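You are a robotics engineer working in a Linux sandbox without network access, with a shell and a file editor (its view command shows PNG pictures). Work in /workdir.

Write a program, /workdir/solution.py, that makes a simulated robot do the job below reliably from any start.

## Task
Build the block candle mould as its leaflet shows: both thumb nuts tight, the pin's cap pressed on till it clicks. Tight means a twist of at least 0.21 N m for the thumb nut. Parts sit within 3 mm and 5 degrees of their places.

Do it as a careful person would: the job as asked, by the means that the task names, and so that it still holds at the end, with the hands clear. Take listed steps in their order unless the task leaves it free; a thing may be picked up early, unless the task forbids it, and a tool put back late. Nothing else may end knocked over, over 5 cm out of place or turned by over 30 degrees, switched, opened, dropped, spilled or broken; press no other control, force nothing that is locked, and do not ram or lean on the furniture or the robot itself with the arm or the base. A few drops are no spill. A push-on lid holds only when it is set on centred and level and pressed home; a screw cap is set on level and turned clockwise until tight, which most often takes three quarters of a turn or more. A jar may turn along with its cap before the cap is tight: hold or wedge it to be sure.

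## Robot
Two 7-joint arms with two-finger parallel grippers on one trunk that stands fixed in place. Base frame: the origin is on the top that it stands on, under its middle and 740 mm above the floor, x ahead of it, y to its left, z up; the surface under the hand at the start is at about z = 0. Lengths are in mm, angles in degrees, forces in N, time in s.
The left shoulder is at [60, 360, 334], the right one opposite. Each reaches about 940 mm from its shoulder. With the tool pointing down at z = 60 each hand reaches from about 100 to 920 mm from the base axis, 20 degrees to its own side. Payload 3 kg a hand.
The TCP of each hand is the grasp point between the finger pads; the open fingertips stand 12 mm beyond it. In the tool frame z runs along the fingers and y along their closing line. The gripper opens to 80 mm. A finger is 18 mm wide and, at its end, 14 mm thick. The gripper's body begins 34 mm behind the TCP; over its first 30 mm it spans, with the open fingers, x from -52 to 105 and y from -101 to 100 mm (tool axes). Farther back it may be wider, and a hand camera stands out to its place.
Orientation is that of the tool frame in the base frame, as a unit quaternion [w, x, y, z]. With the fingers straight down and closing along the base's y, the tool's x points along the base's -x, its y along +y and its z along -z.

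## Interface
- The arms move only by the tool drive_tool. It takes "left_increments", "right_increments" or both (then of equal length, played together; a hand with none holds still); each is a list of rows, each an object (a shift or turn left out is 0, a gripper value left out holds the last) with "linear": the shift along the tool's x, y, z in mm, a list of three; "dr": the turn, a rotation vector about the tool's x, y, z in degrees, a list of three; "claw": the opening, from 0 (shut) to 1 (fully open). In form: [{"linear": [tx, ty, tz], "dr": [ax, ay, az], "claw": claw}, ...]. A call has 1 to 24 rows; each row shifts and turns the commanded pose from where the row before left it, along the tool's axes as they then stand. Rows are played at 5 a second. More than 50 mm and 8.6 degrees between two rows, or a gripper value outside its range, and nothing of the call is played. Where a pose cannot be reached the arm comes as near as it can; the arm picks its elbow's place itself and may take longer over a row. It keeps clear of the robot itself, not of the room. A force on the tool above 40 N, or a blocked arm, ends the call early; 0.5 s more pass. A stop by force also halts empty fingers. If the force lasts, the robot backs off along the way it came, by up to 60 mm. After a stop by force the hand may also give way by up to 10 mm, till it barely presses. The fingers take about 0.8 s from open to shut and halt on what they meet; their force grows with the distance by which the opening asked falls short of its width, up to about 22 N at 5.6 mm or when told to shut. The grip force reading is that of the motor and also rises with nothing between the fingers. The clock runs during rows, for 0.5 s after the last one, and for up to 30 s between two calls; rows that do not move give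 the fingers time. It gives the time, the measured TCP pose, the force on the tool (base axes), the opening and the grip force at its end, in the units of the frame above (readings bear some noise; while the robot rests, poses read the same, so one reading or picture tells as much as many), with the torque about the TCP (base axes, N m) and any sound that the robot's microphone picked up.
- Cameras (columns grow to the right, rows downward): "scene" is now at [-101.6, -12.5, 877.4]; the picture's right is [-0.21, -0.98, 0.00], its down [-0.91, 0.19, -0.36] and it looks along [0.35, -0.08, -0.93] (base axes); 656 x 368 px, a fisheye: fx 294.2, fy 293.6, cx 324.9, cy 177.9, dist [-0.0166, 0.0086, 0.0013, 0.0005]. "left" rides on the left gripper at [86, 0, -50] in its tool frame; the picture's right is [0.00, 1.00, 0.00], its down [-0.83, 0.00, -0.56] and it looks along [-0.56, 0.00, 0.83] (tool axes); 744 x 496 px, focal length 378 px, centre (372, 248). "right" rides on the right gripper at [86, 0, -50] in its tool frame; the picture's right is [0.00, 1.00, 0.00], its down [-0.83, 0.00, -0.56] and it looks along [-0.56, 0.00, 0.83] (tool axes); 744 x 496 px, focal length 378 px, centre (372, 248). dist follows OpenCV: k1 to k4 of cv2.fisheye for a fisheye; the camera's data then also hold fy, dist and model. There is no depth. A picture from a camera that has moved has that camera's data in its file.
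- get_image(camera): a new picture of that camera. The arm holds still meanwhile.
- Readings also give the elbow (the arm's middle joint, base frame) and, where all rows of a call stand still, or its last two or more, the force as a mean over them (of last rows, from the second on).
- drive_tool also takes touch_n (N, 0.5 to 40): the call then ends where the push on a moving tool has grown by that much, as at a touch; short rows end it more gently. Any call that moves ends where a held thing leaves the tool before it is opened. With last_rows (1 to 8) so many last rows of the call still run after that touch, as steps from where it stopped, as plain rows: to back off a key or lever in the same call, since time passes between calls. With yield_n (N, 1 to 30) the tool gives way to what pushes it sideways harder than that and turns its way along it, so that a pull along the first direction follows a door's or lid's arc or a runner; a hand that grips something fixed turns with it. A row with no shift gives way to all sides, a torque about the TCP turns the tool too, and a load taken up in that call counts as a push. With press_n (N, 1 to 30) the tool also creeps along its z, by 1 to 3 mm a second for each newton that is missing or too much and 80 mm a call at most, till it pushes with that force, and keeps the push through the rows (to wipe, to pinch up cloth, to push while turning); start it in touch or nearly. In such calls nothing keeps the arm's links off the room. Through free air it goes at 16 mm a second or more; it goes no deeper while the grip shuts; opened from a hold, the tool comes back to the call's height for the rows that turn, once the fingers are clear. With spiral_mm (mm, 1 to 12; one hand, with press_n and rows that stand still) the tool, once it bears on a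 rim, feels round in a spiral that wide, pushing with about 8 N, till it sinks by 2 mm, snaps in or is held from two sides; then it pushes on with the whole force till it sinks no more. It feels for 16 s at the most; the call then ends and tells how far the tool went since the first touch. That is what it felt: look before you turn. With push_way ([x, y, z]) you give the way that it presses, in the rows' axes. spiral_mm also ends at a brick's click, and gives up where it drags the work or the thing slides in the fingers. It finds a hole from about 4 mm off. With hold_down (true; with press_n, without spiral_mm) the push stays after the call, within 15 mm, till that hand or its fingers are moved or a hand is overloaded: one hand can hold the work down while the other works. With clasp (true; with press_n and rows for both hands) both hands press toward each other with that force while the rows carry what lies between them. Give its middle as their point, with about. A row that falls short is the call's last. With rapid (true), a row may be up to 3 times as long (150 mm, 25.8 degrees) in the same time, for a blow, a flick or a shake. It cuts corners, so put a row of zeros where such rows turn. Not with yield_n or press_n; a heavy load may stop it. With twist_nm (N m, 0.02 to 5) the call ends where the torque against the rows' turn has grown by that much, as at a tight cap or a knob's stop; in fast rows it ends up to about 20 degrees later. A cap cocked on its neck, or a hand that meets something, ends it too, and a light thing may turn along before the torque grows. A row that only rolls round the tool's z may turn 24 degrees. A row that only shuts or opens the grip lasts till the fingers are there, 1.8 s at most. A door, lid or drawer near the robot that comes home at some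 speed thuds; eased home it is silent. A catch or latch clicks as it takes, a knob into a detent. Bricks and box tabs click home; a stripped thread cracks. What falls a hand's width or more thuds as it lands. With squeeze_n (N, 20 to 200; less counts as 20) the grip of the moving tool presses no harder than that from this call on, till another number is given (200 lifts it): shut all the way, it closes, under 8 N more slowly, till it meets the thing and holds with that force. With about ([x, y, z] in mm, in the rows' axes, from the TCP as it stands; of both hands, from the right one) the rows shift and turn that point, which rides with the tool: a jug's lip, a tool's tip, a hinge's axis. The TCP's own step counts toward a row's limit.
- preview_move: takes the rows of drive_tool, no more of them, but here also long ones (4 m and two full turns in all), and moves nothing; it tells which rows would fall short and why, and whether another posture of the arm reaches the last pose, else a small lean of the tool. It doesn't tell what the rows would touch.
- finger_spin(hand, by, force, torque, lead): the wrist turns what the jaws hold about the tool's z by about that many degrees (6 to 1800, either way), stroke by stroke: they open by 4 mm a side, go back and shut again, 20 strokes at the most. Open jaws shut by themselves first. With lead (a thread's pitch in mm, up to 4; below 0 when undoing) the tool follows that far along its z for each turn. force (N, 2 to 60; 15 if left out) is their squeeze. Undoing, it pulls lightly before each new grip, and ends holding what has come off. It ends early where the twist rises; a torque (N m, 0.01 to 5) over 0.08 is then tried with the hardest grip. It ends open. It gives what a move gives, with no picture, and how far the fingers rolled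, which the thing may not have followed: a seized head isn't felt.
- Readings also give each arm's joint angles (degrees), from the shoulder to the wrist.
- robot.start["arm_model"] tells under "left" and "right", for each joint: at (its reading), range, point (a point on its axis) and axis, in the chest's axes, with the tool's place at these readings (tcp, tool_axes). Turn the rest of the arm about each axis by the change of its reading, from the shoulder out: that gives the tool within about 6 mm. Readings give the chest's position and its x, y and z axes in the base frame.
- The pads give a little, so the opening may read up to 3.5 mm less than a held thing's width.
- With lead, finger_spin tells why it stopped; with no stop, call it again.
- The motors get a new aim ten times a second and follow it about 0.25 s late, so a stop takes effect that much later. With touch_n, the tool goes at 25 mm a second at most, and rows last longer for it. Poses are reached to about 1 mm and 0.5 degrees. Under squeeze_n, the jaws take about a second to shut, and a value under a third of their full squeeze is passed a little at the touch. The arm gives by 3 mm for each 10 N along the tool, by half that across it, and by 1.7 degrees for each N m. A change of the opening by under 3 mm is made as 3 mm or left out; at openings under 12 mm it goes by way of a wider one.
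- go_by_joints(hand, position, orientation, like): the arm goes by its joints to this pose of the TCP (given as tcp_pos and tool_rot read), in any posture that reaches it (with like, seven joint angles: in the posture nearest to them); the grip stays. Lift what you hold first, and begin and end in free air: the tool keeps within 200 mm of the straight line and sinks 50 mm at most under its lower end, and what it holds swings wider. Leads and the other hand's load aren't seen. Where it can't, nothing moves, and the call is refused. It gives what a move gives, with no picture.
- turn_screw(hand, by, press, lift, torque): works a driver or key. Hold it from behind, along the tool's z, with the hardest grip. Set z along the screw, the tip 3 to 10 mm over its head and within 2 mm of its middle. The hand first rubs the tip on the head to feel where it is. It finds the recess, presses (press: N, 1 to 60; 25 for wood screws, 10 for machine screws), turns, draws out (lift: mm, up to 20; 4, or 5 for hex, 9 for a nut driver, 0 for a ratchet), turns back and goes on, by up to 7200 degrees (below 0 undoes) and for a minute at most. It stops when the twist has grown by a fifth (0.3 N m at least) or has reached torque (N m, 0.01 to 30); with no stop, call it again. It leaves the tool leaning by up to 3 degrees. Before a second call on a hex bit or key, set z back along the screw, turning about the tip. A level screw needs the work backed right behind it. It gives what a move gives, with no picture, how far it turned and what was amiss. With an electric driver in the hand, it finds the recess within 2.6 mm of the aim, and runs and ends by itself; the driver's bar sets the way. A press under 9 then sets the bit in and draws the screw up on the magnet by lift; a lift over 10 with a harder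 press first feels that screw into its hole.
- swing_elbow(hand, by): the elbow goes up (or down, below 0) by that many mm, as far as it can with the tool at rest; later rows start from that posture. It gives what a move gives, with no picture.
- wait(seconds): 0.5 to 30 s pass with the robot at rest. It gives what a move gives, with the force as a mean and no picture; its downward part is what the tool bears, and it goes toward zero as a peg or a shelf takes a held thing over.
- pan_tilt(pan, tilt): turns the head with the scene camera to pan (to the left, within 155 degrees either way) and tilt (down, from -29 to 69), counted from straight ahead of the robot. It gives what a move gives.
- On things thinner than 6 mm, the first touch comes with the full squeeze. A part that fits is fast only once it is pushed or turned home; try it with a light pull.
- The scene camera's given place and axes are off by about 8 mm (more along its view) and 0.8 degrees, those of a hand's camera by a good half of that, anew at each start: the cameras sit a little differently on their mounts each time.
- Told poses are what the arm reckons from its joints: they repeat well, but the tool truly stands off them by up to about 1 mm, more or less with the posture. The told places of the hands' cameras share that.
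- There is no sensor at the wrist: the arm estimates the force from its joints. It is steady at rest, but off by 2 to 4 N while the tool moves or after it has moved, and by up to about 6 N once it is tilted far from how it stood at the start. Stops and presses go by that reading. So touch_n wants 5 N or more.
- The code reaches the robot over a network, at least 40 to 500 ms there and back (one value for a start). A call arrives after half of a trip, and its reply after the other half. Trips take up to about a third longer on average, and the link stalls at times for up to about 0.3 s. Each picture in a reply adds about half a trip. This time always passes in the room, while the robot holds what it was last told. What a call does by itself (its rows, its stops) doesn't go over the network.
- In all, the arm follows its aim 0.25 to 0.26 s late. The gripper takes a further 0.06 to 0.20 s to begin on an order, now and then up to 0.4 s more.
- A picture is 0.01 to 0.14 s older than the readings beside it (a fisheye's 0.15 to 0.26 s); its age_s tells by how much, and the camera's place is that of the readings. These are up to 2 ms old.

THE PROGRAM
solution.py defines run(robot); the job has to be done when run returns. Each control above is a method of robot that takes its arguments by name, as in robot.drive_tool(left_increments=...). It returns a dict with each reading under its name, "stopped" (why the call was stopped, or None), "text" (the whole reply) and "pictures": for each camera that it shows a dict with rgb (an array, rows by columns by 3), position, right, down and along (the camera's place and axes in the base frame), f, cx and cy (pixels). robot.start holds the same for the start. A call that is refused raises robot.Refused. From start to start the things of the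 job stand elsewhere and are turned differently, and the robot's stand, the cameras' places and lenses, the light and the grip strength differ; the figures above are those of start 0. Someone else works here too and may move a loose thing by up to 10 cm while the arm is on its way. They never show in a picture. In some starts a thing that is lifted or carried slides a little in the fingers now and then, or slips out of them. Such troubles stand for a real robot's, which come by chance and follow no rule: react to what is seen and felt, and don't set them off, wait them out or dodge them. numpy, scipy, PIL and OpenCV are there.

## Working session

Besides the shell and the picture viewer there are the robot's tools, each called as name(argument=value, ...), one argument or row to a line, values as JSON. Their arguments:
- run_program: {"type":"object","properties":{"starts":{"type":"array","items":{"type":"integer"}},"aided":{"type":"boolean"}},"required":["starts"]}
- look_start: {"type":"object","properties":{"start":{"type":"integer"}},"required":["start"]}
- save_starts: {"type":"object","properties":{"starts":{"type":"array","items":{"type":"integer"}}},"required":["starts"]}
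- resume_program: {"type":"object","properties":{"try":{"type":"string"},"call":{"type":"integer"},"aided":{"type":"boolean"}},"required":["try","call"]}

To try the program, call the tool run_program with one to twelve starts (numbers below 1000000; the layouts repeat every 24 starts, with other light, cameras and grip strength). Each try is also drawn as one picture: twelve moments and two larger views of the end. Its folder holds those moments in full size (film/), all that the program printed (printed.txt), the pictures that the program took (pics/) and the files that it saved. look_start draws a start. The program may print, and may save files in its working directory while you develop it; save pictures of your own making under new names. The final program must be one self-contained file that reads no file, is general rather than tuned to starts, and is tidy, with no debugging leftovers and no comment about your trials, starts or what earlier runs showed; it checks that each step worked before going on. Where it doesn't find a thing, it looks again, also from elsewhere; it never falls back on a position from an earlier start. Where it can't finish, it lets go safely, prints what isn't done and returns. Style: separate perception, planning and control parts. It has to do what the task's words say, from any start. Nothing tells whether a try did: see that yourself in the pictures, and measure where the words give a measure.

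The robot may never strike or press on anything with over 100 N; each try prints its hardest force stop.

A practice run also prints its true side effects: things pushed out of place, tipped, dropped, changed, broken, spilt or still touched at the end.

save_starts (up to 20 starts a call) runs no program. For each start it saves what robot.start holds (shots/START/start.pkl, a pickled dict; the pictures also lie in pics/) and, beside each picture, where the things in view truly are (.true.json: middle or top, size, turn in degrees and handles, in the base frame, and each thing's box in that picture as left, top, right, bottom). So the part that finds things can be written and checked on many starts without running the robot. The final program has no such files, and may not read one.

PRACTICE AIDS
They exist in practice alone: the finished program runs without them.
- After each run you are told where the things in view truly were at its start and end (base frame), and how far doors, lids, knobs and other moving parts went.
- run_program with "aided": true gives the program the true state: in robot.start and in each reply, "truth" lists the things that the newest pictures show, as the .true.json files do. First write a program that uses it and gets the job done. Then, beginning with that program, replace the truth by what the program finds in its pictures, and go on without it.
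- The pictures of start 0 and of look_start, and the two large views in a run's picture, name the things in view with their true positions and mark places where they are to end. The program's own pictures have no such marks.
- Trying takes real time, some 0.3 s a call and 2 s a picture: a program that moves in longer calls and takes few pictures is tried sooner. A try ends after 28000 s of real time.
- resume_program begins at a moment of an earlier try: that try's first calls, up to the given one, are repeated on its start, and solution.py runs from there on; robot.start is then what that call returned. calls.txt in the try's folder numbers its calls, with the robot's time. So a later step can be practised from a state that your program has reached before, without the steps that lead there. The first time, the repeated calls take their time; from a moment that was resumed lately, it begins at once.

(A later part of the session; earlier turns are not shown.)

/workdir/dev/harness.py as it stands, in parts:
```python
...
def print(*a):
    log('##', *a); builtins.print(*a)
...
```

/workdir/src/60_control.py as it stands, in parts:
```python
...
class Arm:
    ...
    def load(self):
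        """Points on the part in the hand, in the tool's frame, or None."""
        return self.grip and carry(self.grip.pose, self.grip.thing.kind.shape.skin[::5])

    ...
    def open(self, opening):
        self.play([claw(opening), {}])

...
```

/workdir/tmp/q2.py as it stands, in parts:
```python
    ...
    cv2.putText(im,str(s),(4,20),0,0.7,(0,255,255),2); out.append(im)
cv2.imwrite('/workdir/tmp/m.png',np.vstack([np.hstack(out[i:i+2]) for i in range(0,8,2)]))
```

run_program(
  starts=[72,73,74,75,76,83,85,86,88,89,90,91],
  aided=false,
)

```text
start 72: the program ran to its end; ended at 2142 s after 1005 calls; force stops 0; side effects: none; picture: runs/043_start72/film.png
truly, at the start (base frame, mm): mould base middle [145.0, -137.0, 69.0], turned -6.0 degrees; mould pad middle [361.0, -83.0, 7.0], turned 97.0 degrees; corner post middle [461.0, 119.0, 55.0], turned -88.0 degrees; corner post middle [462.0, 69.0, 55.0], turned -88.0 degrees; corner post middle [411.0, 117.0, 55.0], turned -88.0 degrees; corner post middle [412.0, 67.0, 55.0], turned -88.0 degrees; fluted mould wall middle [362.0, 90.0, 48.0], turned -88.0 degrees; fluted mould wall middle [324.0, 89.0, 48.0], turned -88.0 degrees; smooth mould wall middle [286.0, 87.0, 48.0], turned -88.0 degrees; smooth mould wall middle [248.0, 86.0, 48.0], turned -88.0 degrees; top frame middle [395.0, -331.0, 17.0], turned -77.0 degrees; centring bar middle [310.0, -350.0, 16.0], turned -77.0 degrees; thumb nut middle [325.0, -185.0, 7.0], turned 170.0 degrees; pin cap middle [430.0, -67.0, 8.0], turned 29.0 degrees; mould leaflet middle [634.0, -179.0, 133.0], turned -88.0 degrees; frame rest middle [370.0, -337.0, 6.0], turned -77.0 degrees
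truly, at the end (base frame, mm): mould base middle [184.0, -124.0, 69.0], turned -7.0 degrees; wick pin middle [185.0, -124.0, 85.0], turned 39.0 degrees; corner post middle [153.0, -84.0, 57.0], turned -97.0 degrees; corner post middle [144.0, -155.0, 57.0], turned -97.0 degrees; corner post middle [215.0, -164.0, 57.0], turned -96.0 degrees; corner post middle [223.0, -92.0, 57.0], turned 84.0 degrees; fluted mould wall middle [148.0, -120.0, 64.0], turned -97.0 degrees; fluted mould wall middle [219.0, -129.0, 64.0], turned -96.0 degrees; smooth mould wall middle [188.0, -89.0, 64.0], turned -6.0 degrees; smooth mould wall middle [180.0, -160.0, 64.0], turned -7.0 degrees; top frame middle [184.0, -124.0, 112.0], turned -7.0 degrees; centring bar middle [184.0, -124.0, 121.0], turned -7.0 degrees; thumb nut middle [261.0, -133.0, 132.0], turned 158.0 degrees; thumb nut middle [106.0, -115.0, 132.0], turned -34.0 degrees
truly, parts that move: light switch rocker turns from -7 (shut) to 7 (open) degrees: 7 at the start, 7 to 7 on the way, 7 at the end
Trouble: the pad is not seen where it should be.
The pad is found 85 mm from where it was thought to be, tilted by 0 degrees.
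The mould is built.

start 73: the program ran to its end; ended at 2426 s after 1295 calls; force stops 0; side effects: none; picture: runs/043_start73/film.png
truly, at the start (base frame, mm): mould base middle [382.0, -413.0, 69.0], turned -43.0 degrees; wick pin middle [378.0, -266.0, 64.0], turned 88.0 degrees; corner post middle [407.0, -165.0, 55.0], turned -92.0 degrees; corner post middle [405.0, -215.0, 55.0], turned -92.0 degrees; corner post middle [357.0, -163.0, 55.0], turned -92.0 degrees; corner post middle [355.0, -213.0, 55.0], turned -92.0 degrees; fluted mould wall middle [306.0, -186.0, 48.0], turned -92.0 degrees; fluted mould wall middle [268.0, -184.0, 48.0], turned -92.0 degrees; smooth mould wall middle [230.0, -183.0, 48.0], turned -92.0 degrees; smooth mould wall middle [192.0, -181.0, 48.0], turned -92.0 degrees; top frame middle [410.0, -628.0, 17.0], turned -88.0 degrees; centring bar middle [322.0, -631.0, 16.0], turned -88.0 degrees; mould leaflet middle [630.0, -443.0, 133.0], turned -87.0 degrees; white interlocking candle middle [405.0, -52.0, 17.0], turned -85.0 degrees; frame rest middle [384.0, -629.0, 6.0], turned -88.0 degrees; brown interlocking candle middle [405.0, 40.0, 17.0], turned -96.0 degrees
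truly, at the end (base frame, mm): mould base middle [410.0, -412.0, 69.0], turned -49.0 degrees; mould pad middle [410.0, -412.0, 24.0], turned 42.0 degrees; wick pin middle [410.0, -413.0, 85.0], turned -129.0 degrees; corner post middle [461.0, -415.0, 57.0], turned -49.0 degrees; corner post middle [414.0, -361.0, 57.0], turned -139.0 degrees; corner post middle [407.0, -463.0, 57.0], turned -49.0 degrees; corner post middle [359.0, -409.0, 57.0], turned 131.0 degrees; fluted mould wall middle [386.0, -385.0, 64.0], turned -138.0 degrees; fluted mould wall middle [435.0, -439.0, 64.0], turned -138.0 degrees; smooth mould wall middle [437.0, -388.0, 64.0], turned -49.0 degrees; smooth mould wall middle [384.0, -436.0, 64.0], turned -49.0 degrees; top frame middle [410.0, -412.0, 112.0], turned 131.0 degrees; centring bar middle [410.0, -413.0, 121.0], turned -49.0 degrees; thumb nut middle [461.0, -471.0, 132.0], turned -49.0 degrees; thumb nut middle [358.0, -354.0, 132.0], turned -34.0 degrees; pin cap middle [410.0, -413.0, 144.0], turned 1.0 degrees
truly, parts that move: light switch rocker turns from -7 (shut) to 7 (open) degrees: 7 at the start, 7 to 7 on the way, 7 at the end
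Trouble: the pin is not seen where it should be.
The pin is found 68 mm from where it was thought to be, tilted by 111 degrees.
Trouble: the post stopped 11 mm above its place.
Trouble: the post stopped 11 mm above its place.
Trouble: the post stopped 11 mm above its place.
Trouble: the post stopped 11 mm above its place.
Trouble: the post stopped 10 mm above its place.
Trouble: the right hand fell short of its aim.
Trouble: the right hand was stopped: stopped in row 3 (right hand): the held thing left the tool; the commanded pose is now the measured one.
The post is no longer in the fingers.
The post is found 1 mm from where it was thought to be, tilted by 0 degrees.
Trouble: the base is not seen where it should be.
The base is found 0 mm from where it was thought to be, tilted by 0 degrees.
Trouble: the grip on a nut was 0 mm wide and pushed with 18 N.
The base is found 29 mm from where it was thought to be, tilted by 0 degrees.
The mould is built.

start 74: the program ran to its end; ended at 1666 s after 935 calls; force stops 0; side effects: none; picture: runs/043_start74/film.png
truly, at the start (base frame, mm): mould base middle [385.0, -112.0, 69.0], turned 91.0 degrees; mould pad middle [167.0, -217.0, 7.0], turned -82.0 degrees; corner post middle [456.0, 151.0, 55.0], turned -86.0 degrees; corner post middle [460.0, 101.0, 55.0], turned -86.0 degrees; corner post middle [406.0, 147.0, 55.0], turned -86.0 degrees; corner post middle [410.0, 97.0, 55.0], turned -86.0 degrees; fluted mould wall middle [359.0, 118.0, 48.0], turned -86.0 degrees; fluted mould wall middle [321.0, 115.0, 48.0], turned -86.0 degrees; smooth mould wall middle [283.0, 112.0, 48.0], turned -86.0 degrees; smooth mould wall middle [245.0, 110.0, 48.0], turned -86.0 degrees; top frame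 middle [393.0, -332.0, 17.0], turned -80.0 degrees; centring bar middle [306.0, -347.0, 16.0], turned -80.0 degrees; thumb nut middle [156.0, -146.0, 7.0], turned -146.0 degrees; thumb nut middle [284.0, -118.0, 7.0], turned -96.0 degrees; frame rest middle [367.0, -336.0, 6.0], turned -80.0 degrees; mould leaflet middle [628.0, -55.0, 133.0], turned -92.0 degrees
truly, at the end (base frame, mm): mould base middle [384.0, -113.0, 69.0], turned 90.0 degrees; mould pad middle [384.0, -113.0, 24.0], turned -89.0 degrees; wick pin middle [383.0, -113.0, 85.0], turned -133.0 degrees; corner post middle [347.0, -77.0, 57.0], turned -179.0 degrees; corner post middle [349.0, -149.0, 57.0], turned 1.0 degrees; corner post middle [420.0, -148.0, 57.0], turned 1.0 degrees; corner post middle [419.0, -76.0, 57.0], turned 91.0 degrees; fluted mould wall middle [383.0, -76.0, 64.0], turned 1.0 degrees; fluted mould wall middle [384.0, -149.0, 64.0], turned 1.0 degrees; smooth mould wall middle [348.0, -113.0, 64.0], turned -89.0 degrees; smooth mould wall middle [420.0, -112.0, 64.0], turned -89.0 degrees; top frame middle [384.0, -112.0, 112.0], turned -89.0 degrees; centring bar middle [385.0, -113.0, 121.0], turned 90.0 degrees; thumb nut middle [383.0, -35.0, 132.0], turned 32.0 degrees; thumb nut middle [385.0, -191.0, 132.0], turned 51.0 degrees; pin cap middle [383.0, -113.0, 144.0], turned 38.0 degrees
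truly, parts that move: light switch rocker turns from -7 (shut) to 7 (open) degrees: 7 at the start, 7 to 7 on the way, 7 at the end
Trouble: the base is not seen where it should be.
The base is found 1 mm from where it was thought to be, tilted by 0 degrees.
The cap is found 1 mm from where it was thought to be, tilted by 0 degrees.
The mould is built.

start 75: the program ran to its end; ended at 1649 s after 939 calls; force stops 0; side effects: none; picture: runs/043_start75/film.png
truly, at the start (base frame, mm): mould base middle [359.0, -105.0, 69.0], turned 82.0 degrees; mould pad middle [137.0, -207.0, 7.0], turned 54.0 degrees; corner post middle [346.0, 166.0, 55.0], turned -96.0 degrees; corner post middle [340.0, 116.0, 55.0], turned -96.0 degrees; corner post middle [296.0, 171.0, 55.0], turned -96.0 degrees; corner post middle [291.0, 121.0, 55.0], turned -96.0 degrees; fluted mould wall middle [244.0, 152.0, 48.0], turned -96.0 degrees; fluted mould wall middle [206.0, 156.0, 48.0], turned -96.0 degrees; smooth mould wall middle [168.0, 159.0, 48.0], turned -96.0 degrees; smooth mould wall middle [130.0, 163.0, 48.0], turned -96.0 degrees; top frame middle [415.0, -348.0, 17.0], turned -95.0 degrees; centring bar middle [327.0, -341.0, 16.0], turned -95.0 degrees; thumb nut middle [263.0, -265.0, 7.0], turned -134.0 degrees; thumb nut middle [221.0, -59.0, 7.0], turned 48.0 degrees; light switch rocker middle [785.0, -250.0, 453.0], turned to 7.0 degrees (shut -7.0, open 7.0); mould leaflet middle [611.0, -39.0, 133.0], turned -95.0 degrees
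truly, at the end (base frame, mm): mould base middle [359.0, -104.0, 69.0], turned 81.0 degrees; mould pad middle [359.0, -104.0, 24.0], turned -9.0 degrees; wick pin middle [359.0, -104.0, 85.0], turned 126.0 degrees; corner post middle [400.0, -74.0, 57.0], turned 171.0 degrees; corner post middle [319.0, -135.0, 57.0], turned 171.0 degrees; corner post middle [329.0, -63.0, 57.0], turned 82.0 degrees; corner post middle [389.0, -145.0, 57.0], turned 172.0 degrees; fluted mould wall middle [365.0, -69.0, 64.0], turned -8.0 degrees; fluted mould wall middle [354.0, -140.0, 64.0], turned 172.0 degrees; smooth mould wall middle [394.0, -109.0, 64.0], turned -99.0 degrees; smooth mould wall middle [324.0, -99.0, 64.0], turned 82.0 degrees; top frame middle [360.0, -105.0, 112.0], turned -99.0 degrees; centring bar middle [360.0, -104.0, 121.0], turned 81.0 degrees; thumb nut middle [371.0, -27.0, 132.0], turned -1.0 degrees; thumb nut middle [348.0, -181.0, 132.0], turned -133.0 degrees
truly, parts that move: light switch rocker turns from -7 (shut) to 7 (open) degrees: 7 at the start, 7 to 7 on the way, 7 at the end
Trouble: a nut stands 2.4 mm over the bar and took its twist.
The mould is built.

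start 76: the program ran to its end; ended at 2118 s after 987 calls; force stops 0; side effects: none; picture: runs/043_start76/film.png
truly, at the start (base frame, mm): mould base middle [322.0, -411.0, 69.0], turned -100.0 degrees; mould pad middle [451.0, -461.0, 7.0], turned 171.0 degrees; wick pin middle [365.0, -249.0, 64.0], turned 95.0 degrees; corner post middle [381.0, -146.0, 55.0], turned -85.0 degrees; corner post middle [385.0, -195.0, 55.0], turned -85.0 degrees; corner post middle [331.0, -150.0, 55.0], turned -85.0 degrees; corner post middle [335.0, -200.0, 55.0], turned -85.0 degrees; fluted mould wall middle [284.0, -179.0, 48.0], turned -85.0 degrees; fluted mould wall middle [246.0, -182.0, 48.0], turned -85.0 degrees; smooth mould wall middle [208.0, -185.0, 48.0], turned -85.0 degrees; smooth mould wall middle [170.0, -188.0, 48.0], turned -85.0 degrees; top frame middle [402.0, -636.0, 17.0], turned -84.0 degrees; centring bar middle [315.0, -646.0, 16.0], turned -84.0 degrees; mould leaflet middle [619.0, -409.0, 133.0], turned -87.0 degrees; white interlocking candle middle [405.0, -52.0, 17.0], turned -85.0 degrees; brown interlocking candle middle [405.0, 40.0, 17.0], turned -96.0 degrees
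truly, at the end (base frame, mm): mould base middle [358.0, -424.0, 69.0], turned -100.0 degrees; mould pad middle [359.0, -424.0, 24.0], turned 170.0 degrees; wick pin middle [358.0, -424.0, 85.0], turned 79.0 degrees; corner post middle [387.0, -466.0, 57.0], turned 170.0 degrees; corner post middle [400.0, -395.0, 57.0], turned -101.0 degrees; corner post middle [316.0, -453.0, 57.0], turned -100.0 degrees; corner post middle [329.0, -382.0, 57.0], turned -11.0 degrees; fluted mould wall middle [364.0, -389.0, 64.0], turned 170.0 degrees; fluted mould wall middle [351.0, -459.0, 64.0], turned 170.0 degrees; smooth mould wall middle [393.0, -430.0, 64.0], turned -100.0 degrees; smooth mould wall middle [322.0, -418.0, 64.0], turned -101.0 degrees; top frame middle [358.0, -425.0, 112.0], turned -100.0 degrees; centring bar middle [359.0, -425.0, 121.0], turned 80.0 degrees; thumb nut middle [345.0, -501.0, 132.0], turned -45.0 degrees; thumb nut middle [372.0, -347.0, 132.0], turned -88.0 degrees; pin cap middle [358.0, -424.0, 144.0], turned 85.0 degrees
truly, parts that move: light switch rocker turns from -7 (shut) to 7 (open) degrees: 7 at the start, 7 to 7 on the way, 7 at the end
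Trouble: the nut is not seen where it should be.
The nut is found 63 mm from where it was thought to be, tilted by 0 degrees.
The mould is built.

start 83: the program ran to its end; ended at 1871 s after 1006 calls; force stops 0; side effects: none; picture: runs/043_start83/film.png
truly, at the start (base frame, mm): mould base middle [319.0, -158.0, 69.0], turned -88.0 degrees; mould pad middle [144.0, -197.0, 7.0], turned -25.0 degrees; wick pin middle [314.0, 3.0, 64.0], turned 83.0 degrees; corner post middle [351.0, 102.0, 55.0], turned -97.0 degrees; corner post middle [345.0, 52.0, 55.0], turned -97.0 degrees; corner post middle [301.0, 107.0, 55.0], turned -97.0 degrees; corner post middle [295.0, 58.0, 55.0], turned -97.0 degrees; fluted mould wall middle [249.0, 89.0, 48.0], turned -97.0 degrees; fluted mould wall middle [211.0, 93.0, 48.0], turned -97.0 degrees; smooth mould wall middle [173.0, 98.0, 48.0], turned -97.0 degrees; smooth mould wall middle [135.0, 102.0, 48.0], turned -97.0 degrees; top frame middle [427.0, -366.0, 17.0], turned -92.0 degrees; centring bar middle [339.0, -362.0, 16.0], turned -92.0 degrees; thumb nut middle [242.0, -384.0, 7.0], turned -107.0 degrees; thumb nut middle [207.0, -295.0, 7.0], turned 39.0 degrees; pin cap middle [446.0, -118.0, 8.0], turned 83.0 degrees
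truly, at the end (base frame, mm): mould base middle [319.0, -158.0, 69.0], turned -88.0 degrees; corner post middle [282.0, -123.0, 57.0], turned -179.0 degrees; corner post middle [284.0, -195.0, 57.0], turned -88.0 degrees; smooth mould wall middle [354.0, -156.0, 64.0], turned -88.0 degrees; smooth mould wall middle [283.0, -158.0, 64.0], turned -89.0 degrees; top frame middle [319.0, -158.0, 112.0], turned -88.0 degrees; centring bar middle [319.0, -157.0, 121.0], turned 92.0 degrees; thumb nut middle [321.0, -236.0, 132.0], turned -28.0 degrees; thumb nut middle [317.0, -80.0, 132.0], turned -67.0 degrees; pin cap middle [319.0, -157.0, 144.0], turned -75.0 degrees
Trouble: the left arm would fall short on its way down.
Trouble: the left arm would fall short on its way down.
Trouble: the base is not seen where it should be.
The base is found 1 mm from where it was thought to be, tilted by 0 degrees.
Trouble: the base is not seen where it should be.
The base is found 2 mm from where it was thought to be, tilted by 0 degrees.
The nut is found 0 mm from where it was thought to be, tilted by 1 degrees.
Trouble: the base is not seen where it should be.
The base is found 0 mm from where it was thought to be, tilted by 0 degrees.
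The mould is built.

start 85: the program ran to its end; ended at 1784 s after 885 calls; force stops 0; side effects: none; picture: runs/043_start85/film.png
truly, at the start (base frame, mm): mould base middle [191.0, -74.0, 69.0], turned 15.0 degrees; mould pad middle [352.0, -73.0, 7.0], turned 59.0 degrees; corner post middle [316.0, 225.0, 55.0], turned -74.0 degrees; corner post middle [330.0, 176.0, 55.0], turned -74.0 degrees; corner post middle [268.0, 211.0, 55.0], turned -74.0 degrees; corner post middle [281.0, 163.0, 55.0], turned -74.0 degrees; fluted mould wall middle [227.0, 174.0, 48.0], turned -74.0 degrees; fluted mould wall middle [190.0, 164.0, 48.0], turned -74.0 degrees; smooth mould wall middle [153.0, 153.0, 48.0], turned -74.0 degrees; smooth mould wall middle [117.0, 143.0, 48.0], turned -74.0 degrees; top frame middle [357.0, -283.0, 17.0], turned -96.0 degrees; centring bar middle [269.0, -274.0, 16.0], turned -96.0 degrees; thumb nut middle [355.0, -150.0, 7.0], turned -19.0 degrees; thumb nut middle [202.0, -245.0, 7.0], turned 32.0 degrees; mould leaflet middle [565.0, -19.0, 133.0], turned -89.0 degrees; light switch rocker middle [735.0, -200.0, 453.0], turned to 7.0 degrees (shut -7.0, open 7.0)
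truly, at the end (base frame, mm): mould base middle [190.0, -74.0, 69.0], turned 15.0 degrees; mould pad middle [191.0, -73.0, 24.0], turned 105.0 degrees; wick pin middle [192.0, -74.0, 85.0], turned -165.0 degrees; corner post middle [147.0, -48.0, 57.0], turned 105.0 degrees; corner post middle [165.0, -118.0, 57.0], turned -75.0 degrees; corner post middle [216.0, -29.0, 57.0], turned 104.0 degrees; corner post middle [234.0, -99.0, 57.0], turned -165.0 degrees; fluted mould wall middle [225.0, -65.0, 64.0], turned 105.0 degrees; fluted mould wall middle [155.0, -83.0, 64.0], turned -75.0 degrees; smooth mould wall middle [199.0, -108.0, 64.0], turned 16.0 degrees; top frame middle [191.0, -73.0, 112.0], turned 15.0 degrees; centring bar middle [191.0, -74.0, 121.0], turned 15.0 degrees; thumb nut middle [115.0, -94.0, 132.0], turned 169.0 degrees; thumb nut middle [266.0, -53.0, 132.0], turned 68.0 degrees
truly, parts that move: light switch rocker turns from -7 (shut) to 7 (open) degrees: 7 at the start, 7 to 7 on the way, 7 at the end
The mould is built.

start 86: the program ran to its end; ended at 1302 s after 674 calls; force stops 0; side effects: none; picture: runs/043_start86/film.png
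truly, at the start (base frame, mm): mould base middle [304.0, -81.0, 69.0], turned -91.0 degrees; mould pad middle [447.0, -26.0, 7.0], turned 42.0 degrees; corner post middle [461.0, 165.0, 55.0], turned -93.0 degrees; corner post middle [459.0, 115.0, 55.0], turned -93.0 degrees; corner post middle [411.0, 168.0, 55.0], turned -93.0 degrees; corner post middle [409.0, 118.0, 55.0], turned -93.0 degrees; fluted mould wall middle [360.0, 145.0, 48.0], turned -93.0 degrees; fluted mould wall middle [322.0, 147.0, 48.0], turned -93.0 degrees; smooth mould wall middle [284.0, 149.0, 48.0], turned -93.0 degrees; smooth mould wall middle [246.0, 151.0, 48.0], turned -93.0 degrees; top frame middle [454.0, -288.0, 17.0], turned -82.0 degrees; centring bar middle [367.0, -299.0, 16.0], turned -82.0 degrees; thumb nut middle [47.0, -212.0, 7.0], turned -95.0 degrees; thumb nut middle [266.0, -306.0, 7.0], turned 30.0 degrees; mould leaflet middle [640.0, -68.0, 133.0], turned -89.0 degrees; frame rest middle [428.0, -291.0, 6.0], turned -82.0 degrees
truly, at the end (base frame, mm): mould base middle [304.0, -81.0, 69.0], turned -91.0 degrees; mould pad middle [304.0, -81.0, 24.0], turned -91.0 degrees; corner post middle [339.0, -117.0, 57.0], turned -91.0 degrees; corner post middle [268.0, -44.0, 57.0], turned -89.0 degrees; corner post middle [341.0, -45.0, 57.0], turned 179.0 degrees; corner post middle [267.0, -116.0, 57.0], turned -92.0 degrees; smooth mould wall middle [318.0, 147.0, 48.0], turned 87.0 degrees; smooth mould wall middle [340.0, -82.0, 64.0], turned -92.0 degrees; top frame middle [454.0, -288.0, 17.0], turned -82.0 degrees; centring bar middle [367.0, -299.0, 16.0], turned -82.0 degrees; thumb nut middle [47.0, -212.0, 7.0], turned -95.0 degrees; thumb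 nut middle [266.0, -306.0, 7.0], turned 30.0 degrees
truly, parts that move: light switch rocker turns from -7 (shut) to 7 (open) degrees: 7 at the start, 7 to 7 on the way, 7 at the end
Trouble: the pad is not seen where it should be.
The pad is found 99 mm from where it was thought to be, tilted by 0 degrees.
Trouble: the smooth wall stopped 42 mm above its place.
Trouble: the smooth wall stopped 21 mm above its place.
Trouble: the smooth wall stopped 8 mm above its place.
Trouble: the smooth wall stopped 8 mm above its place.
Trouble: the smooth wall stopped 9 mm above its place.
Trouble: the smooth wall stopped 9 mm above its place.
Trouble: the smooth wall stopped 9 mm above its place.
Giving up: one step has failed too often.
Not done: the smooth wall is not in its place, the frame is not in its place, the bar is not in its place, the nut is not in its place, the nut is not in its place, the cap is not in its place.

start 88: the program ran to its end; ended at 796 s after 446 calls; force stops 0; side effects: none; picture: runs/043_start88/film.png
truly, at the start (base frame, mm): mould base middle [309.0, -168.0, 69.0], turned -83.0 degrees; corner post middle [368.0, 99.0, 55.0], turned -99.0 degrees; corner post middle [360.0, 50.0, 55.0], turned -99.0 degrees; corner post middle [319.0, 107.0, 55.0], turned -99.0 degrees; corner post middle [310.0, 58.0, 55.0], turned -99.0 degrees; fluted mould wall middle [265.0, 90.0, 48.0], turned -99.0 degrees; fluted mould wall middle [228.0, 97.0, 48.0], turned -99.0 degrees; smooth mould wall middle [190.0, 103.0, 48.0], turned -99.0 degrees; smooth mould wall middle [153.0, 109.0, 48.0], turned -99.0 degrees; top frame middle [424.0, -393.0, 17.0], turned -95.0 degrees; centring bar middle [337.0, -385.0, 16.0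], turned -95.0 degrees; thumb nut middle [444.0, -137.0, 7.0], turned -71.0 degrees; thumb nut middle [137.0, -204.0, 7.0], turned -50.0 degrees; mould leaflet middle [627.0, -244.0, 133.0], turned -91.0 degrees; frame rest middle [398.0, -391.0, 6.0], turned -95.0 degrees; light switch rocker middle [785.0, -300.0, 453.0], turned to 7.0 degrees (shut -7.0, open 7.0)
truly, at the end (base frame, mm): mould base middle [309.0, -168.0, 69.0], turned -83.0 degrees; mould pad middle [309.0, -168.0, 24.0], turned -173.0 degrees; corner post middle [269.0, -137.0, 57.0], turned 97.0 degrees; corner post middle [341.0, -129.0, 57.0], turned 7.0 degrees; corner post middle [477.0, -121.0, 9.0], turned 63.0 degrees; corner post middle [349.0, -200.0, 57.0], turned 7.0 degrees; fluted mould wall middle [265.0, 90.0, 48.0], turned -99.0 degrees; fluted mould wall middle [228.0, 97.0, 48.0], turned -99.0 degrees; smooth mould wall middle [190.0, 103.0, 48.0], turned -99.0 degrees; smooth mould wall middle [153.0, 109.0, 48.0], turned -99.0 degrees; top frame middle [424.0, -393.0, 17.0], turned -95.0 degrees; centring bar middle [337.0, -385.0, 16.0], turned -95.0 degrees; thumb nut middle [444.0, -137.0, 7.0], turned -71.0 degrees; thumb nut middle [137.0, -204.0, 7.0], turned -50.0 degrees
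truly, parts that move: light switch rocker turns from -7 (shut) to 7 (open) degrees: 7 at the start, 7 to 7 on the way, 7 at the end
Trouble: the left hand fell short of its aim.
Trouble: the left arm was stopped: stopped (left hand): the held thing left the tool; the commanded pose is now the measured one.
The post is no longer in the fingers.
The post is found 105 mm from where it was thought to be, tilted by 90 degrees.
Trouble: the left hand was stopped: stopped in row 3 (left hand): the arm was blocked; the commanded pose is now the measured one.
Trouble: the left hand was stopped: stopped in row 3 (left hand): the arm was blocked (forearm on something outside); the commanded pose is now the measured one.
Trouble: the left hand was stopped: stopped in row 5 (left hand): the arm was blocked; the commanded pose is now the measured one.
Trouble: the left hand was stopped: stopped in row 3 (left hand): the arm was blocked (forearm on something outside); the commanded pose is now the measured one.
Trouble: the left hand was stopped: stopped in row 3 (left hand): the arm was blocked (forearm on something outside); the commanded pose is now the measured one.
Trouble: the left hand was stopped: stopped in row 3 (left hand): the arm was blocked (forearm on something outside); the commanded pose is now the measured one.
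Giving up: one step has failed too often.
Not done: the post is not in its place, the fluted wall is not in its place, the fluted wall is not in its place, the smooth wall is not in its place, the smooth wall is not in its place, the frame is not in its place, the bar is not in its place, the nut is not in its place, the nut is not in its place, the cap is not in its place.

start 89: the program ran to its end; ended at 1919 s after 1026 calls; force stops 0; side effects: none; picture: runs/043_start89/film.png
truly, at the start (base frame, mm): mould base middle [295.0, -106.0, 69.0], turned -95.0 degrees; mould pad middle [419.0, -55.0, 7.0], turned -73.0 degrees; wick pin middle [389.0, 59.0, 64.0], turned 87.0 degrees; corner post middle [419.0, 159.0, 55.0], turned -93.0 degrees; corner post middle [417.0, 109.0, 55.0], turned -93.0 degrees; corner post middle [369.0, 162.0, 55.0], turned -93.0 degrees; corner post middle [367.0, 112.0, 55.0], turned -93.0 degrees; fluted mould wall middle [318.0, 139.0, 48.0], turned -93.0 degrees; fluted mould wall middle [280.0, 140.0, 48.0], turned -93.0 degrees; smooth mould wall middle [242.0, 142.0, 48.0], turned -93.0 degrees; smooth mould wall middle [204.0, 144.0, 48.0], turned -93.0 degrees; top frame middle [411.0, -316.0, 17.0], turned -90.0 degrees; centring bar middle [323.0, -316.0, 16.0], turned -90.0 degrees; thumb nut middle [51.0, -125.0, 7.0], turned -175.0 degrees; thumb nut middle [273.0, -413.0, 7.0], turned -178.0 degrees; mould leaflet middle [601.0, -213.0, 133.0], turned -95.0 degrees
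truly, at the end (base frame, mm): mould base middle [294.0, -106.0, 69.0], turned -95.0 degrees; mould pad middle [294.0, -106.0, 24.0], turned -95.0 degrees; wick pin middle [294.0, -106.0, 85.0], turned 154.0 degrees; corner post middle [326.0, -145.0, 57.0], turned 175.0 degrees; corner post middle [332.0, -73.0, 57.0], turned -5.0 degrees; corner post middle [255.0, -139.0, 57.0], turned -5.0 degrees; corner post middle [261.0, -67.0, 57.0], turned -4.0 degrees; fluted mould wall middle [297.0, -70.0, 64.0], turned -5.0 degrees; smooth mould wall middle [329.0, -109.0, 64.0], turned 86.0 degrees; smooth mould wall middle [258.0, -103.0, 64.0], turned 85.0 degrees; top frame middle [294.0, -106.0, 112.0], turned -94.0 degrees; centring bar middle [293.0, -106.0, 121.0], turned 85.0 degrees; thumb nut middle [287.0, -183.0, 132.0], turned 112.0 degrees; thumb nut middle [300.0, -28.0, 132.0], turned -173.0 degrees; pin cap middle [294.0, -106.0, 144.0], turned 90.0 degrees
truly, parts that move: light switch rocker turns from -7 (shut) to 7 (open) degrees: 7 at the start, 7 to 7 on the way, 7 at the end
Trouble: go_by_joints was refused: it found no way there; nothing moved.
Trouble: go_by_joints was refused: it found no way there; nothing moved.
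Trouble: the left hand was stopped: stopped in row 7 (left hand): the held thing left the tool; the commanded pose is now the measured one.
The nut is no longer in the fingers.
The nut is found 50 mm from where it was thought to be, tilted by 178 degrees.
Trouble: the right hand was stopped: stopped in row 6 (right hand): the held thing left the tool; the commanded pose is now the measured one.
The nut is no longer in the fingers.
The nut is found 14 mm from where it was thought to be, tilted by 178 degrees.
The nut is found 3 mm from where it was thought to be, tilted by 90 degrees.
The mould is built.

start 90: the program ran to its end; ended at 1961 s after 919 calls; force stops 0; side effects: none; picture: runs/043_start90/film.png
truly, at the start (base frame, mm): mould base middle [255.0, -106.0, 69.0], turned 61.0 degrees; mould pad middle [417.0, -164.0, 7.0], turned 3.0 degrees; corner post middle [347.0, 162.0, 55.0], turned -96.0 degrees; corner post middle [342.0, 112.0, 55.0], turned -96.0 degrees; corner post middle [298.0, 167.0, 55.0], turned -96.0 degrees; corner post middle [293.0, 117.0, 55.0], turned -96.0 degrees; fluted mould wall middle [245.0, 147.0, 48.0], turned -96.0 degrees; fluted mould wall middle [208.0, 151.0, 48.0], turned -96.0 degrees; smooth mould wall middle [170.0, 155.0, 48.0], turned -96.0 degrees; smooth mould wall middle [132.0, 159.0, 48.0], turned -96.0 degrees; top frame middle [405.0, -340.0, 17.0], turned -99.0 degrees; centring bar middle [318.0, -326.0, 16.0], turned -99.0 degrees; thumb nut middle [170.0, -251.0, 7.0], turned 92.0 degrees; light switch rocker middle [785.0, -250.0, 453.0], turned to 7.0 degrees (shut -7.0, open 7.0); mould leaflet middle [594.0, -103.0, 133.0], turned -93.0 degrees; white interlocking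 candle middle [405.0, 248.0, 17.0], turned -85.0 degrees
truly, at the end (base frame, mm): mould base middle [256.0, -106.0, 69.0], turned 61.0 degrees; mould pad middle [256.0, -106.0, 24.0], turned -119.0 degrees; wick pin middle [256.0, -106.0, 85.0], turned -126.0 degrees; corner post middle [269.0, -155.0, 57.0], turned -120.0 degrees; corner post middle [206.0, -120.0, 57.0], turned -119.0 degrees; corner post middle [242.0, -58.0, 57.0], turned 61.0 degrees; fluted mould wall middle [239.0, -138.0, 64.0], turned -29.0 degrees; smooth mould wall middle [224.0, -89.0, 64.0], turned 60.0 degrees; top frame middle [256.0, -107.0, 112.0], turned -119.0 degrees; centring bar middle [256.0, -107.0, 121.0], turned -119.0 degrees; thumb nut middle [218.0, -174.0, 132.0], turned 8.0 degrees; thumb nut middle [294.0, -38.0, 132.0], turned -46.0 degrees
truly, parts that move: light switch rocker turns from -7 (shut) to 7 (open) degrees: 7 at the start, 7 to 7 on the way, 7 at the end
Trouble: the left arm would fall short on its way down.
The mould is built.

start 91: the program ran to its end; ended at 1951 s after 925 calls; force stops 0; side effects: none; picture: runs/043_start91/film.png
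truly, at the start (base frame, mm): mould base middle [349.0, -123.0, 69.0], turned -29.0 degrees; mould pad middle [164.0, -139.0, 7.0], turned -25.0 degrees; corner post middle [330.0, 150.0, 55.0], turned -91.0 degrees; corner post middle [330.0, 100.0, 55.0], turned -91.0 degrees; corner post middle [280.0, 151.0, 55.0], turned -91.0 degrees; corner post middle [280.0, 101.0, 55.0], turned -91.0 degrees; fluted mould wall middle [230.0, 127.0, 48.0], turned -91.0 degrees; fluted mould wall middle [192.0, 127.0, 48.0], turned -91.0 degrees; smooth mould wall middle [154.0, 128.0, 48.0], turned -91.0 degrees; smooth mould wall middle [116.0, 128.0, 48.0], turned -91.0 degrees; top frame middle [402.0, -344.0, 17.0], turned -86.0 degrees; centring bar middle [315.0, -350.0, 16.0], turned -86.0 degrees; thumb nut middle [260.0, -415.0, 7.0], turned -135.0 degrees; thumb nut middle [185.0, -240.0, 7.0], turned 87.0 degrees; mould leaflet middle [618.0, -142.0, 133.0], turned -95.0 degrees; frame rest middle [376.0, -346.0, 6.0], turned -86.0 degrees
truly, at the end (base frame, mm): mould base middle [349.0, -124.0, 69.0], turned -28.0 degrees; mould pad middle [349.0, -124.0, 24.0], turned -118.0 degrees; corner post middle [397.0, -110.0, 57.0], turned 62.0 degrees; corner post middle [300.0, -139.0, 57.0], turned -119.0 degrees; corner post middle [334.0, -75.0, 57.0], turned -29.0 degrees; corner post middle [363.0, -173.0, 57.0], turned 152.0 degrees; fluted mould wall middle [381.0, -141.0, 64.0], turned 62.0 degrees; fluted mould wall middle [317.0, -106.0, 64.0], turned 61.0 degrees; smooth mould wall middle [366.0, -93.0, 64.0], turned 151.0 degrees; smooth mould wall middle [331.0, -155.0, 64.0], turned 152.0 degrees; top frame middle [349.0, -124.0, 112.0],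 turned 152.0 degrees; centring bar middle [350.0, -124.0, 121.0], turned -28.0 degrees; thumb nut middle [418.0, -161.0, 132.0], turned -170.0 degrees; thumb nut middle [280.0, -87.0, 132.0], turned -59.0 degrees; pin cap middle [349.0, -124.0, 144.0], turned 22.0 degrees
truly, parts that move: light switch rocker turns from -7 (shut) to 7 (open) degrees: 7 at the start, 7 to 7 on the way, 7 at the end
Trouble: the nut is not seen where it should be.
The nut is found 95 mm from where it was thought to be, tilted by 0 degrees.
Trouble: the left arm would fall short on its way down.
The mould is built.
```

```bash
cd /workdir; cp solution.py tmp/solution_043.py; ls runs/043_start86 runs/043_start86/pics | head -20; head -c 1500 runs/043_start86/calls.txt; echo; grep -n "stopped\|blocked" runs/043_start88/calls.txt | cut -c1-300 | head -20
```

```text
runs/043_start86:
calls.txt
film
film.png
pics
printed.txt
solution.py

runs/043_start86/pics:
000_left.json
000_left.png
000_right.json
000_right.png
000_scene.json
000_scene.png
007_right.json
007_right.png
011_right.json
011_right.png
016_right.json
1 2.1 s drive_tool
2 4.0 s drive_tool
3 6.4 s go_by_joints
4 8.6 s go_by_joints
5 9.7 s drive_tool
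6 10.0 s get_image
7 13.1 s go_by_joints
8 14.8 s drive_tool
9 15.2 s get_image
10 23.4 s go_by_joints
11 25.7 s go_by_joints
12 26.8 s drive_tool
13 27.1 s get_image
14 30.3 s go_by_joints
15 31.3 s drive_tool
16 31.6 s get_image
17 36.5 s go_by_joints
18 37.5 s drive_tool
19 37.8 s get_image
20 40.6 s go_by_joints
21 42.8 s go_by_joints
22 43.8 s drive_tool
23 44.1 s get_image
24 46.9 s go_by_joints
25 49.1 s go_by_joints
26 50.1 s drive_tool
27 50.5 s get_image
28 54.0 s go_by_joints
29 55.1 s drive_tool
30 55.4 s get_image
31 58.3 s go_by_joints
32 59.4 s drive_tool
33 59.7 s get_image
34 63.2 s go_by_joints
35 64.3 s drive_tool
36 64.6 s get_image
37 67.3 s go_by_joints
38 68.4 s drive_tool
39 68.7 s get_image
40 100.5 s drive_tool
41 104.2 s go_by_joints
42 106.4 s go_by_joints
43 109.1 s go_by_joints
44 110.1 s drive_tool
45 110.5 s preview_move
46 110.8 s get_image
47 116.3 s drive_tool
48 116.7 s get_image
49 118.8 s drive_tool
50 119.2 s get_image
51 121.5 s drive_tool
52 125.2 s drive_tool
53 127.7 s go_by_joints
54 129.7 s go_by_joints
55 132.4 s go_by_joints
56 133.4 s drive_tool
57 133.7 s get_image
58 136.1 s go_by_joints
59 137.1 s drive_tool
60 137.4 s get_image
61 140.5 s go_by_joints
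62 141.5 s drive_tool
63 141.8 s get_image
64 144.7 s go_by_joints
65 145.8 s drive_tool
66 146.1 s get_image
67 150.6 s go_by_joints
68 151.6 s drive_tool
69 151.9 s get_image
70
```

View /workdir/runs/043_start86/film.png

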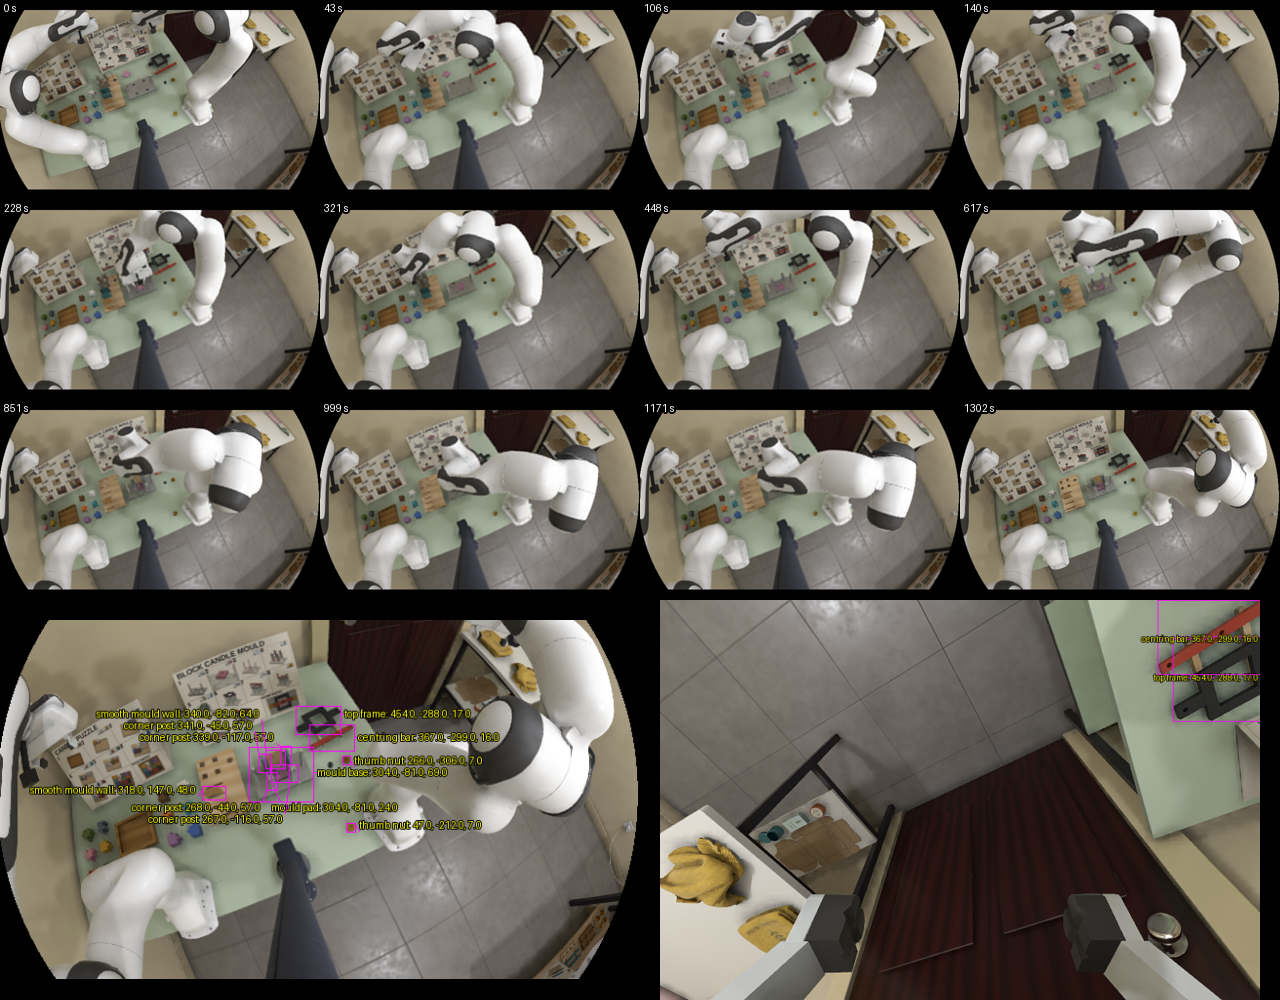

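```bash
cd /workdir; cat > dev/pp.py <<'E'
# pp.py run scale ids... : montage of a run's own pictures; with no ids lists them with the camera's place
import sys,glob,json,os,cv2,numpy as np
d=f'/workdir/runs/{sys.argv[1]}/pics'; F={int(os.path.basename(f).split('_')[0]):f for f in sorted(glob.glob(d+'/*.json')) if 'scene' not in f}
if len(sys.argv)==4 and '-' in sys.argv[3]:
    a,b=map(int,sys.argv[3].split('-'))
    print(' '.join(f"{k}{os.path.basename(F[k]).split('_')[1][0]}{np.round(json.load(open(F[k]))['position']).astype(int).tolist()}".replace(' ','') for k in sorted(F) if a<=k<=b))
else:
    s=float(sys.argv[2]); ims=[]
    for k in map(int,sys.argv[3:]):
        im=cv2.resize(cv2.imread(F[k][:-4]+'png'),None,fx=s,fy=s,interpolation=cv2.INTER_CUBIC if s>1 else cv2.INTER_AREA); cv2.putText(im,str(k),(4,18),0,0.6,(0,255,255),2); ims.append(im)
    n=max(1,1500//ims[0].shape[1]); ims+=[ims[0]*0]*(-len(ims)%n)
    cv2.imwrite('/workdir/tmp/m.png',np.vstack([np.hstack(ims[i:i+n]) for i in range(0,len(ims),n)]))
E
python3 dev/pp.py 043_start86 1 380-700; sed -n 430,480p runs/043_start86/calls.txt | tr '\n' ';'
```

```text
385r[357,-43,414] 387r[362,-46,256] 389r[361,-46,216] 395r[357,-43,415] 401r[257,-44,417] 403r[256,-44,335] 405r[252,-43,294] 407r[253,-43,285] 415r[256,-44,336] 417r[257,-43,417] 423r[447,141,381] 425r[447,141,205] 427r[446,141,165] 433r[447,140,381] 437r[301,-202,381] 439r[301,-203,298] 441r[303,-202,257] 443r[300,-202,248] 453r[301,-202,297] 455r[300,-202,382] 461r[333,148,381] 463r[333,145,201] 465r[333,146,165] 472r[334,146,382] 477r[427,-83,382] 479r[426,-83,298] 481r[427,-82,256] 483r[426,-82,246] 493r[426,-83,298] 495r[426,-83,381] 501r[198,154,382] 503r[198,154,205] 505r[199,154,164] 511r[199,154,381] 515r[356,-82,381] 518r[355,-81,298] 520r[353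,-75,257] 522r[352,-75,248] 535r[347,-430,600] 538r[347,-60,600] 542r[358,-81,380] 545r[356,-81,298] 547r[354,-76,256] 549r[354,-77,247] 560r[346,-430,600] 563r[347,-60,600] 567r[358,-81,379] 569r[357,-82,296] 572r[356,-77,254] 574r[356,-77,245] 590r[346,-430,600] 593r[347,-61,600] 597r[359,-82,379] 600r[358,-81,295] 602r[356,-81,254] 604r[356,-80,245] 616r[348,-429,600] 619r[347,-60,600] 623r[358,-81,379] 625r[359,-82,295] 627r[357,-81,254] 630r[356,-81,245] 646r[347,-430,600] 649r[347,-60,600] 653r[358,-82,379] 655r[358,-79,295] 657r[357,-83,254] 660r[358,-81,245] 676r[348,-430,600] 679r[347,-61,600] 683r[359,-82,379] 685r[358,-80,295] 687r[358,-83,254] 689r[358,-82,246]
430 822.1 s preview_move;431 822.4 s get_image;432 825.7 s drive_tool;433 826.0 s get_image;434 829.4 s drive_tool;435 829.8 s get_image;436 832.2 s drive_tool;437 832.5 s get_image;438 835.2 s drive_tool;439 837.0 s drive_tool;440 838.9 s drive_tool;441 840.3 s drive_tool;442 845.5 s drive_tool;443 847.0 s drive_tool;444 851.0 s drive_tool;445 852.9 s drive_tool;446 853.2 s get_image;447 855.4 s drive_tool;448 855.8 s get_image;449 857.9 s drive_tool;450 861.6 s go_by_joints;451 865.3 s go_by_joints;452 866.4 s drive_tool;453 866.7 s preview_move;454 867.0 s get_image;455 871.5 s drive_tool;456 871.8 s get_image;457 874.2 s drive_tool;458 874.6 s get_image;459 878.0 s drive_tool;460 879.9 s drive_tool;461 882.0 s drive_tool;462 883.8 s drive_tool;463 886.6 s drive_tool;464 887.0 s get_image;465 893.8 s go_by_joints;466 894.9 s drive_tool;467 895.2 s preview_move;468 895.5 s get_image;469 898.7 s drive_tool;470 899.1 s get_image;471 902.1 s drive_tool;472 902.4 s get_image;473 904.8 s drive_tool;474 905.1 s get_image;475 907.7 s drive_tool;476 909.6 s drive_tool;477 911.4 s drive_tool;478 913.3 s drive_tool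;479 914.7 s drive_tool;480 917.4 s drive_tool;
```

```bash
cd /workdir; python3 dev/pp.py 043_start86 1 511 515 518 522 549 574
```

```text
(no output)
```

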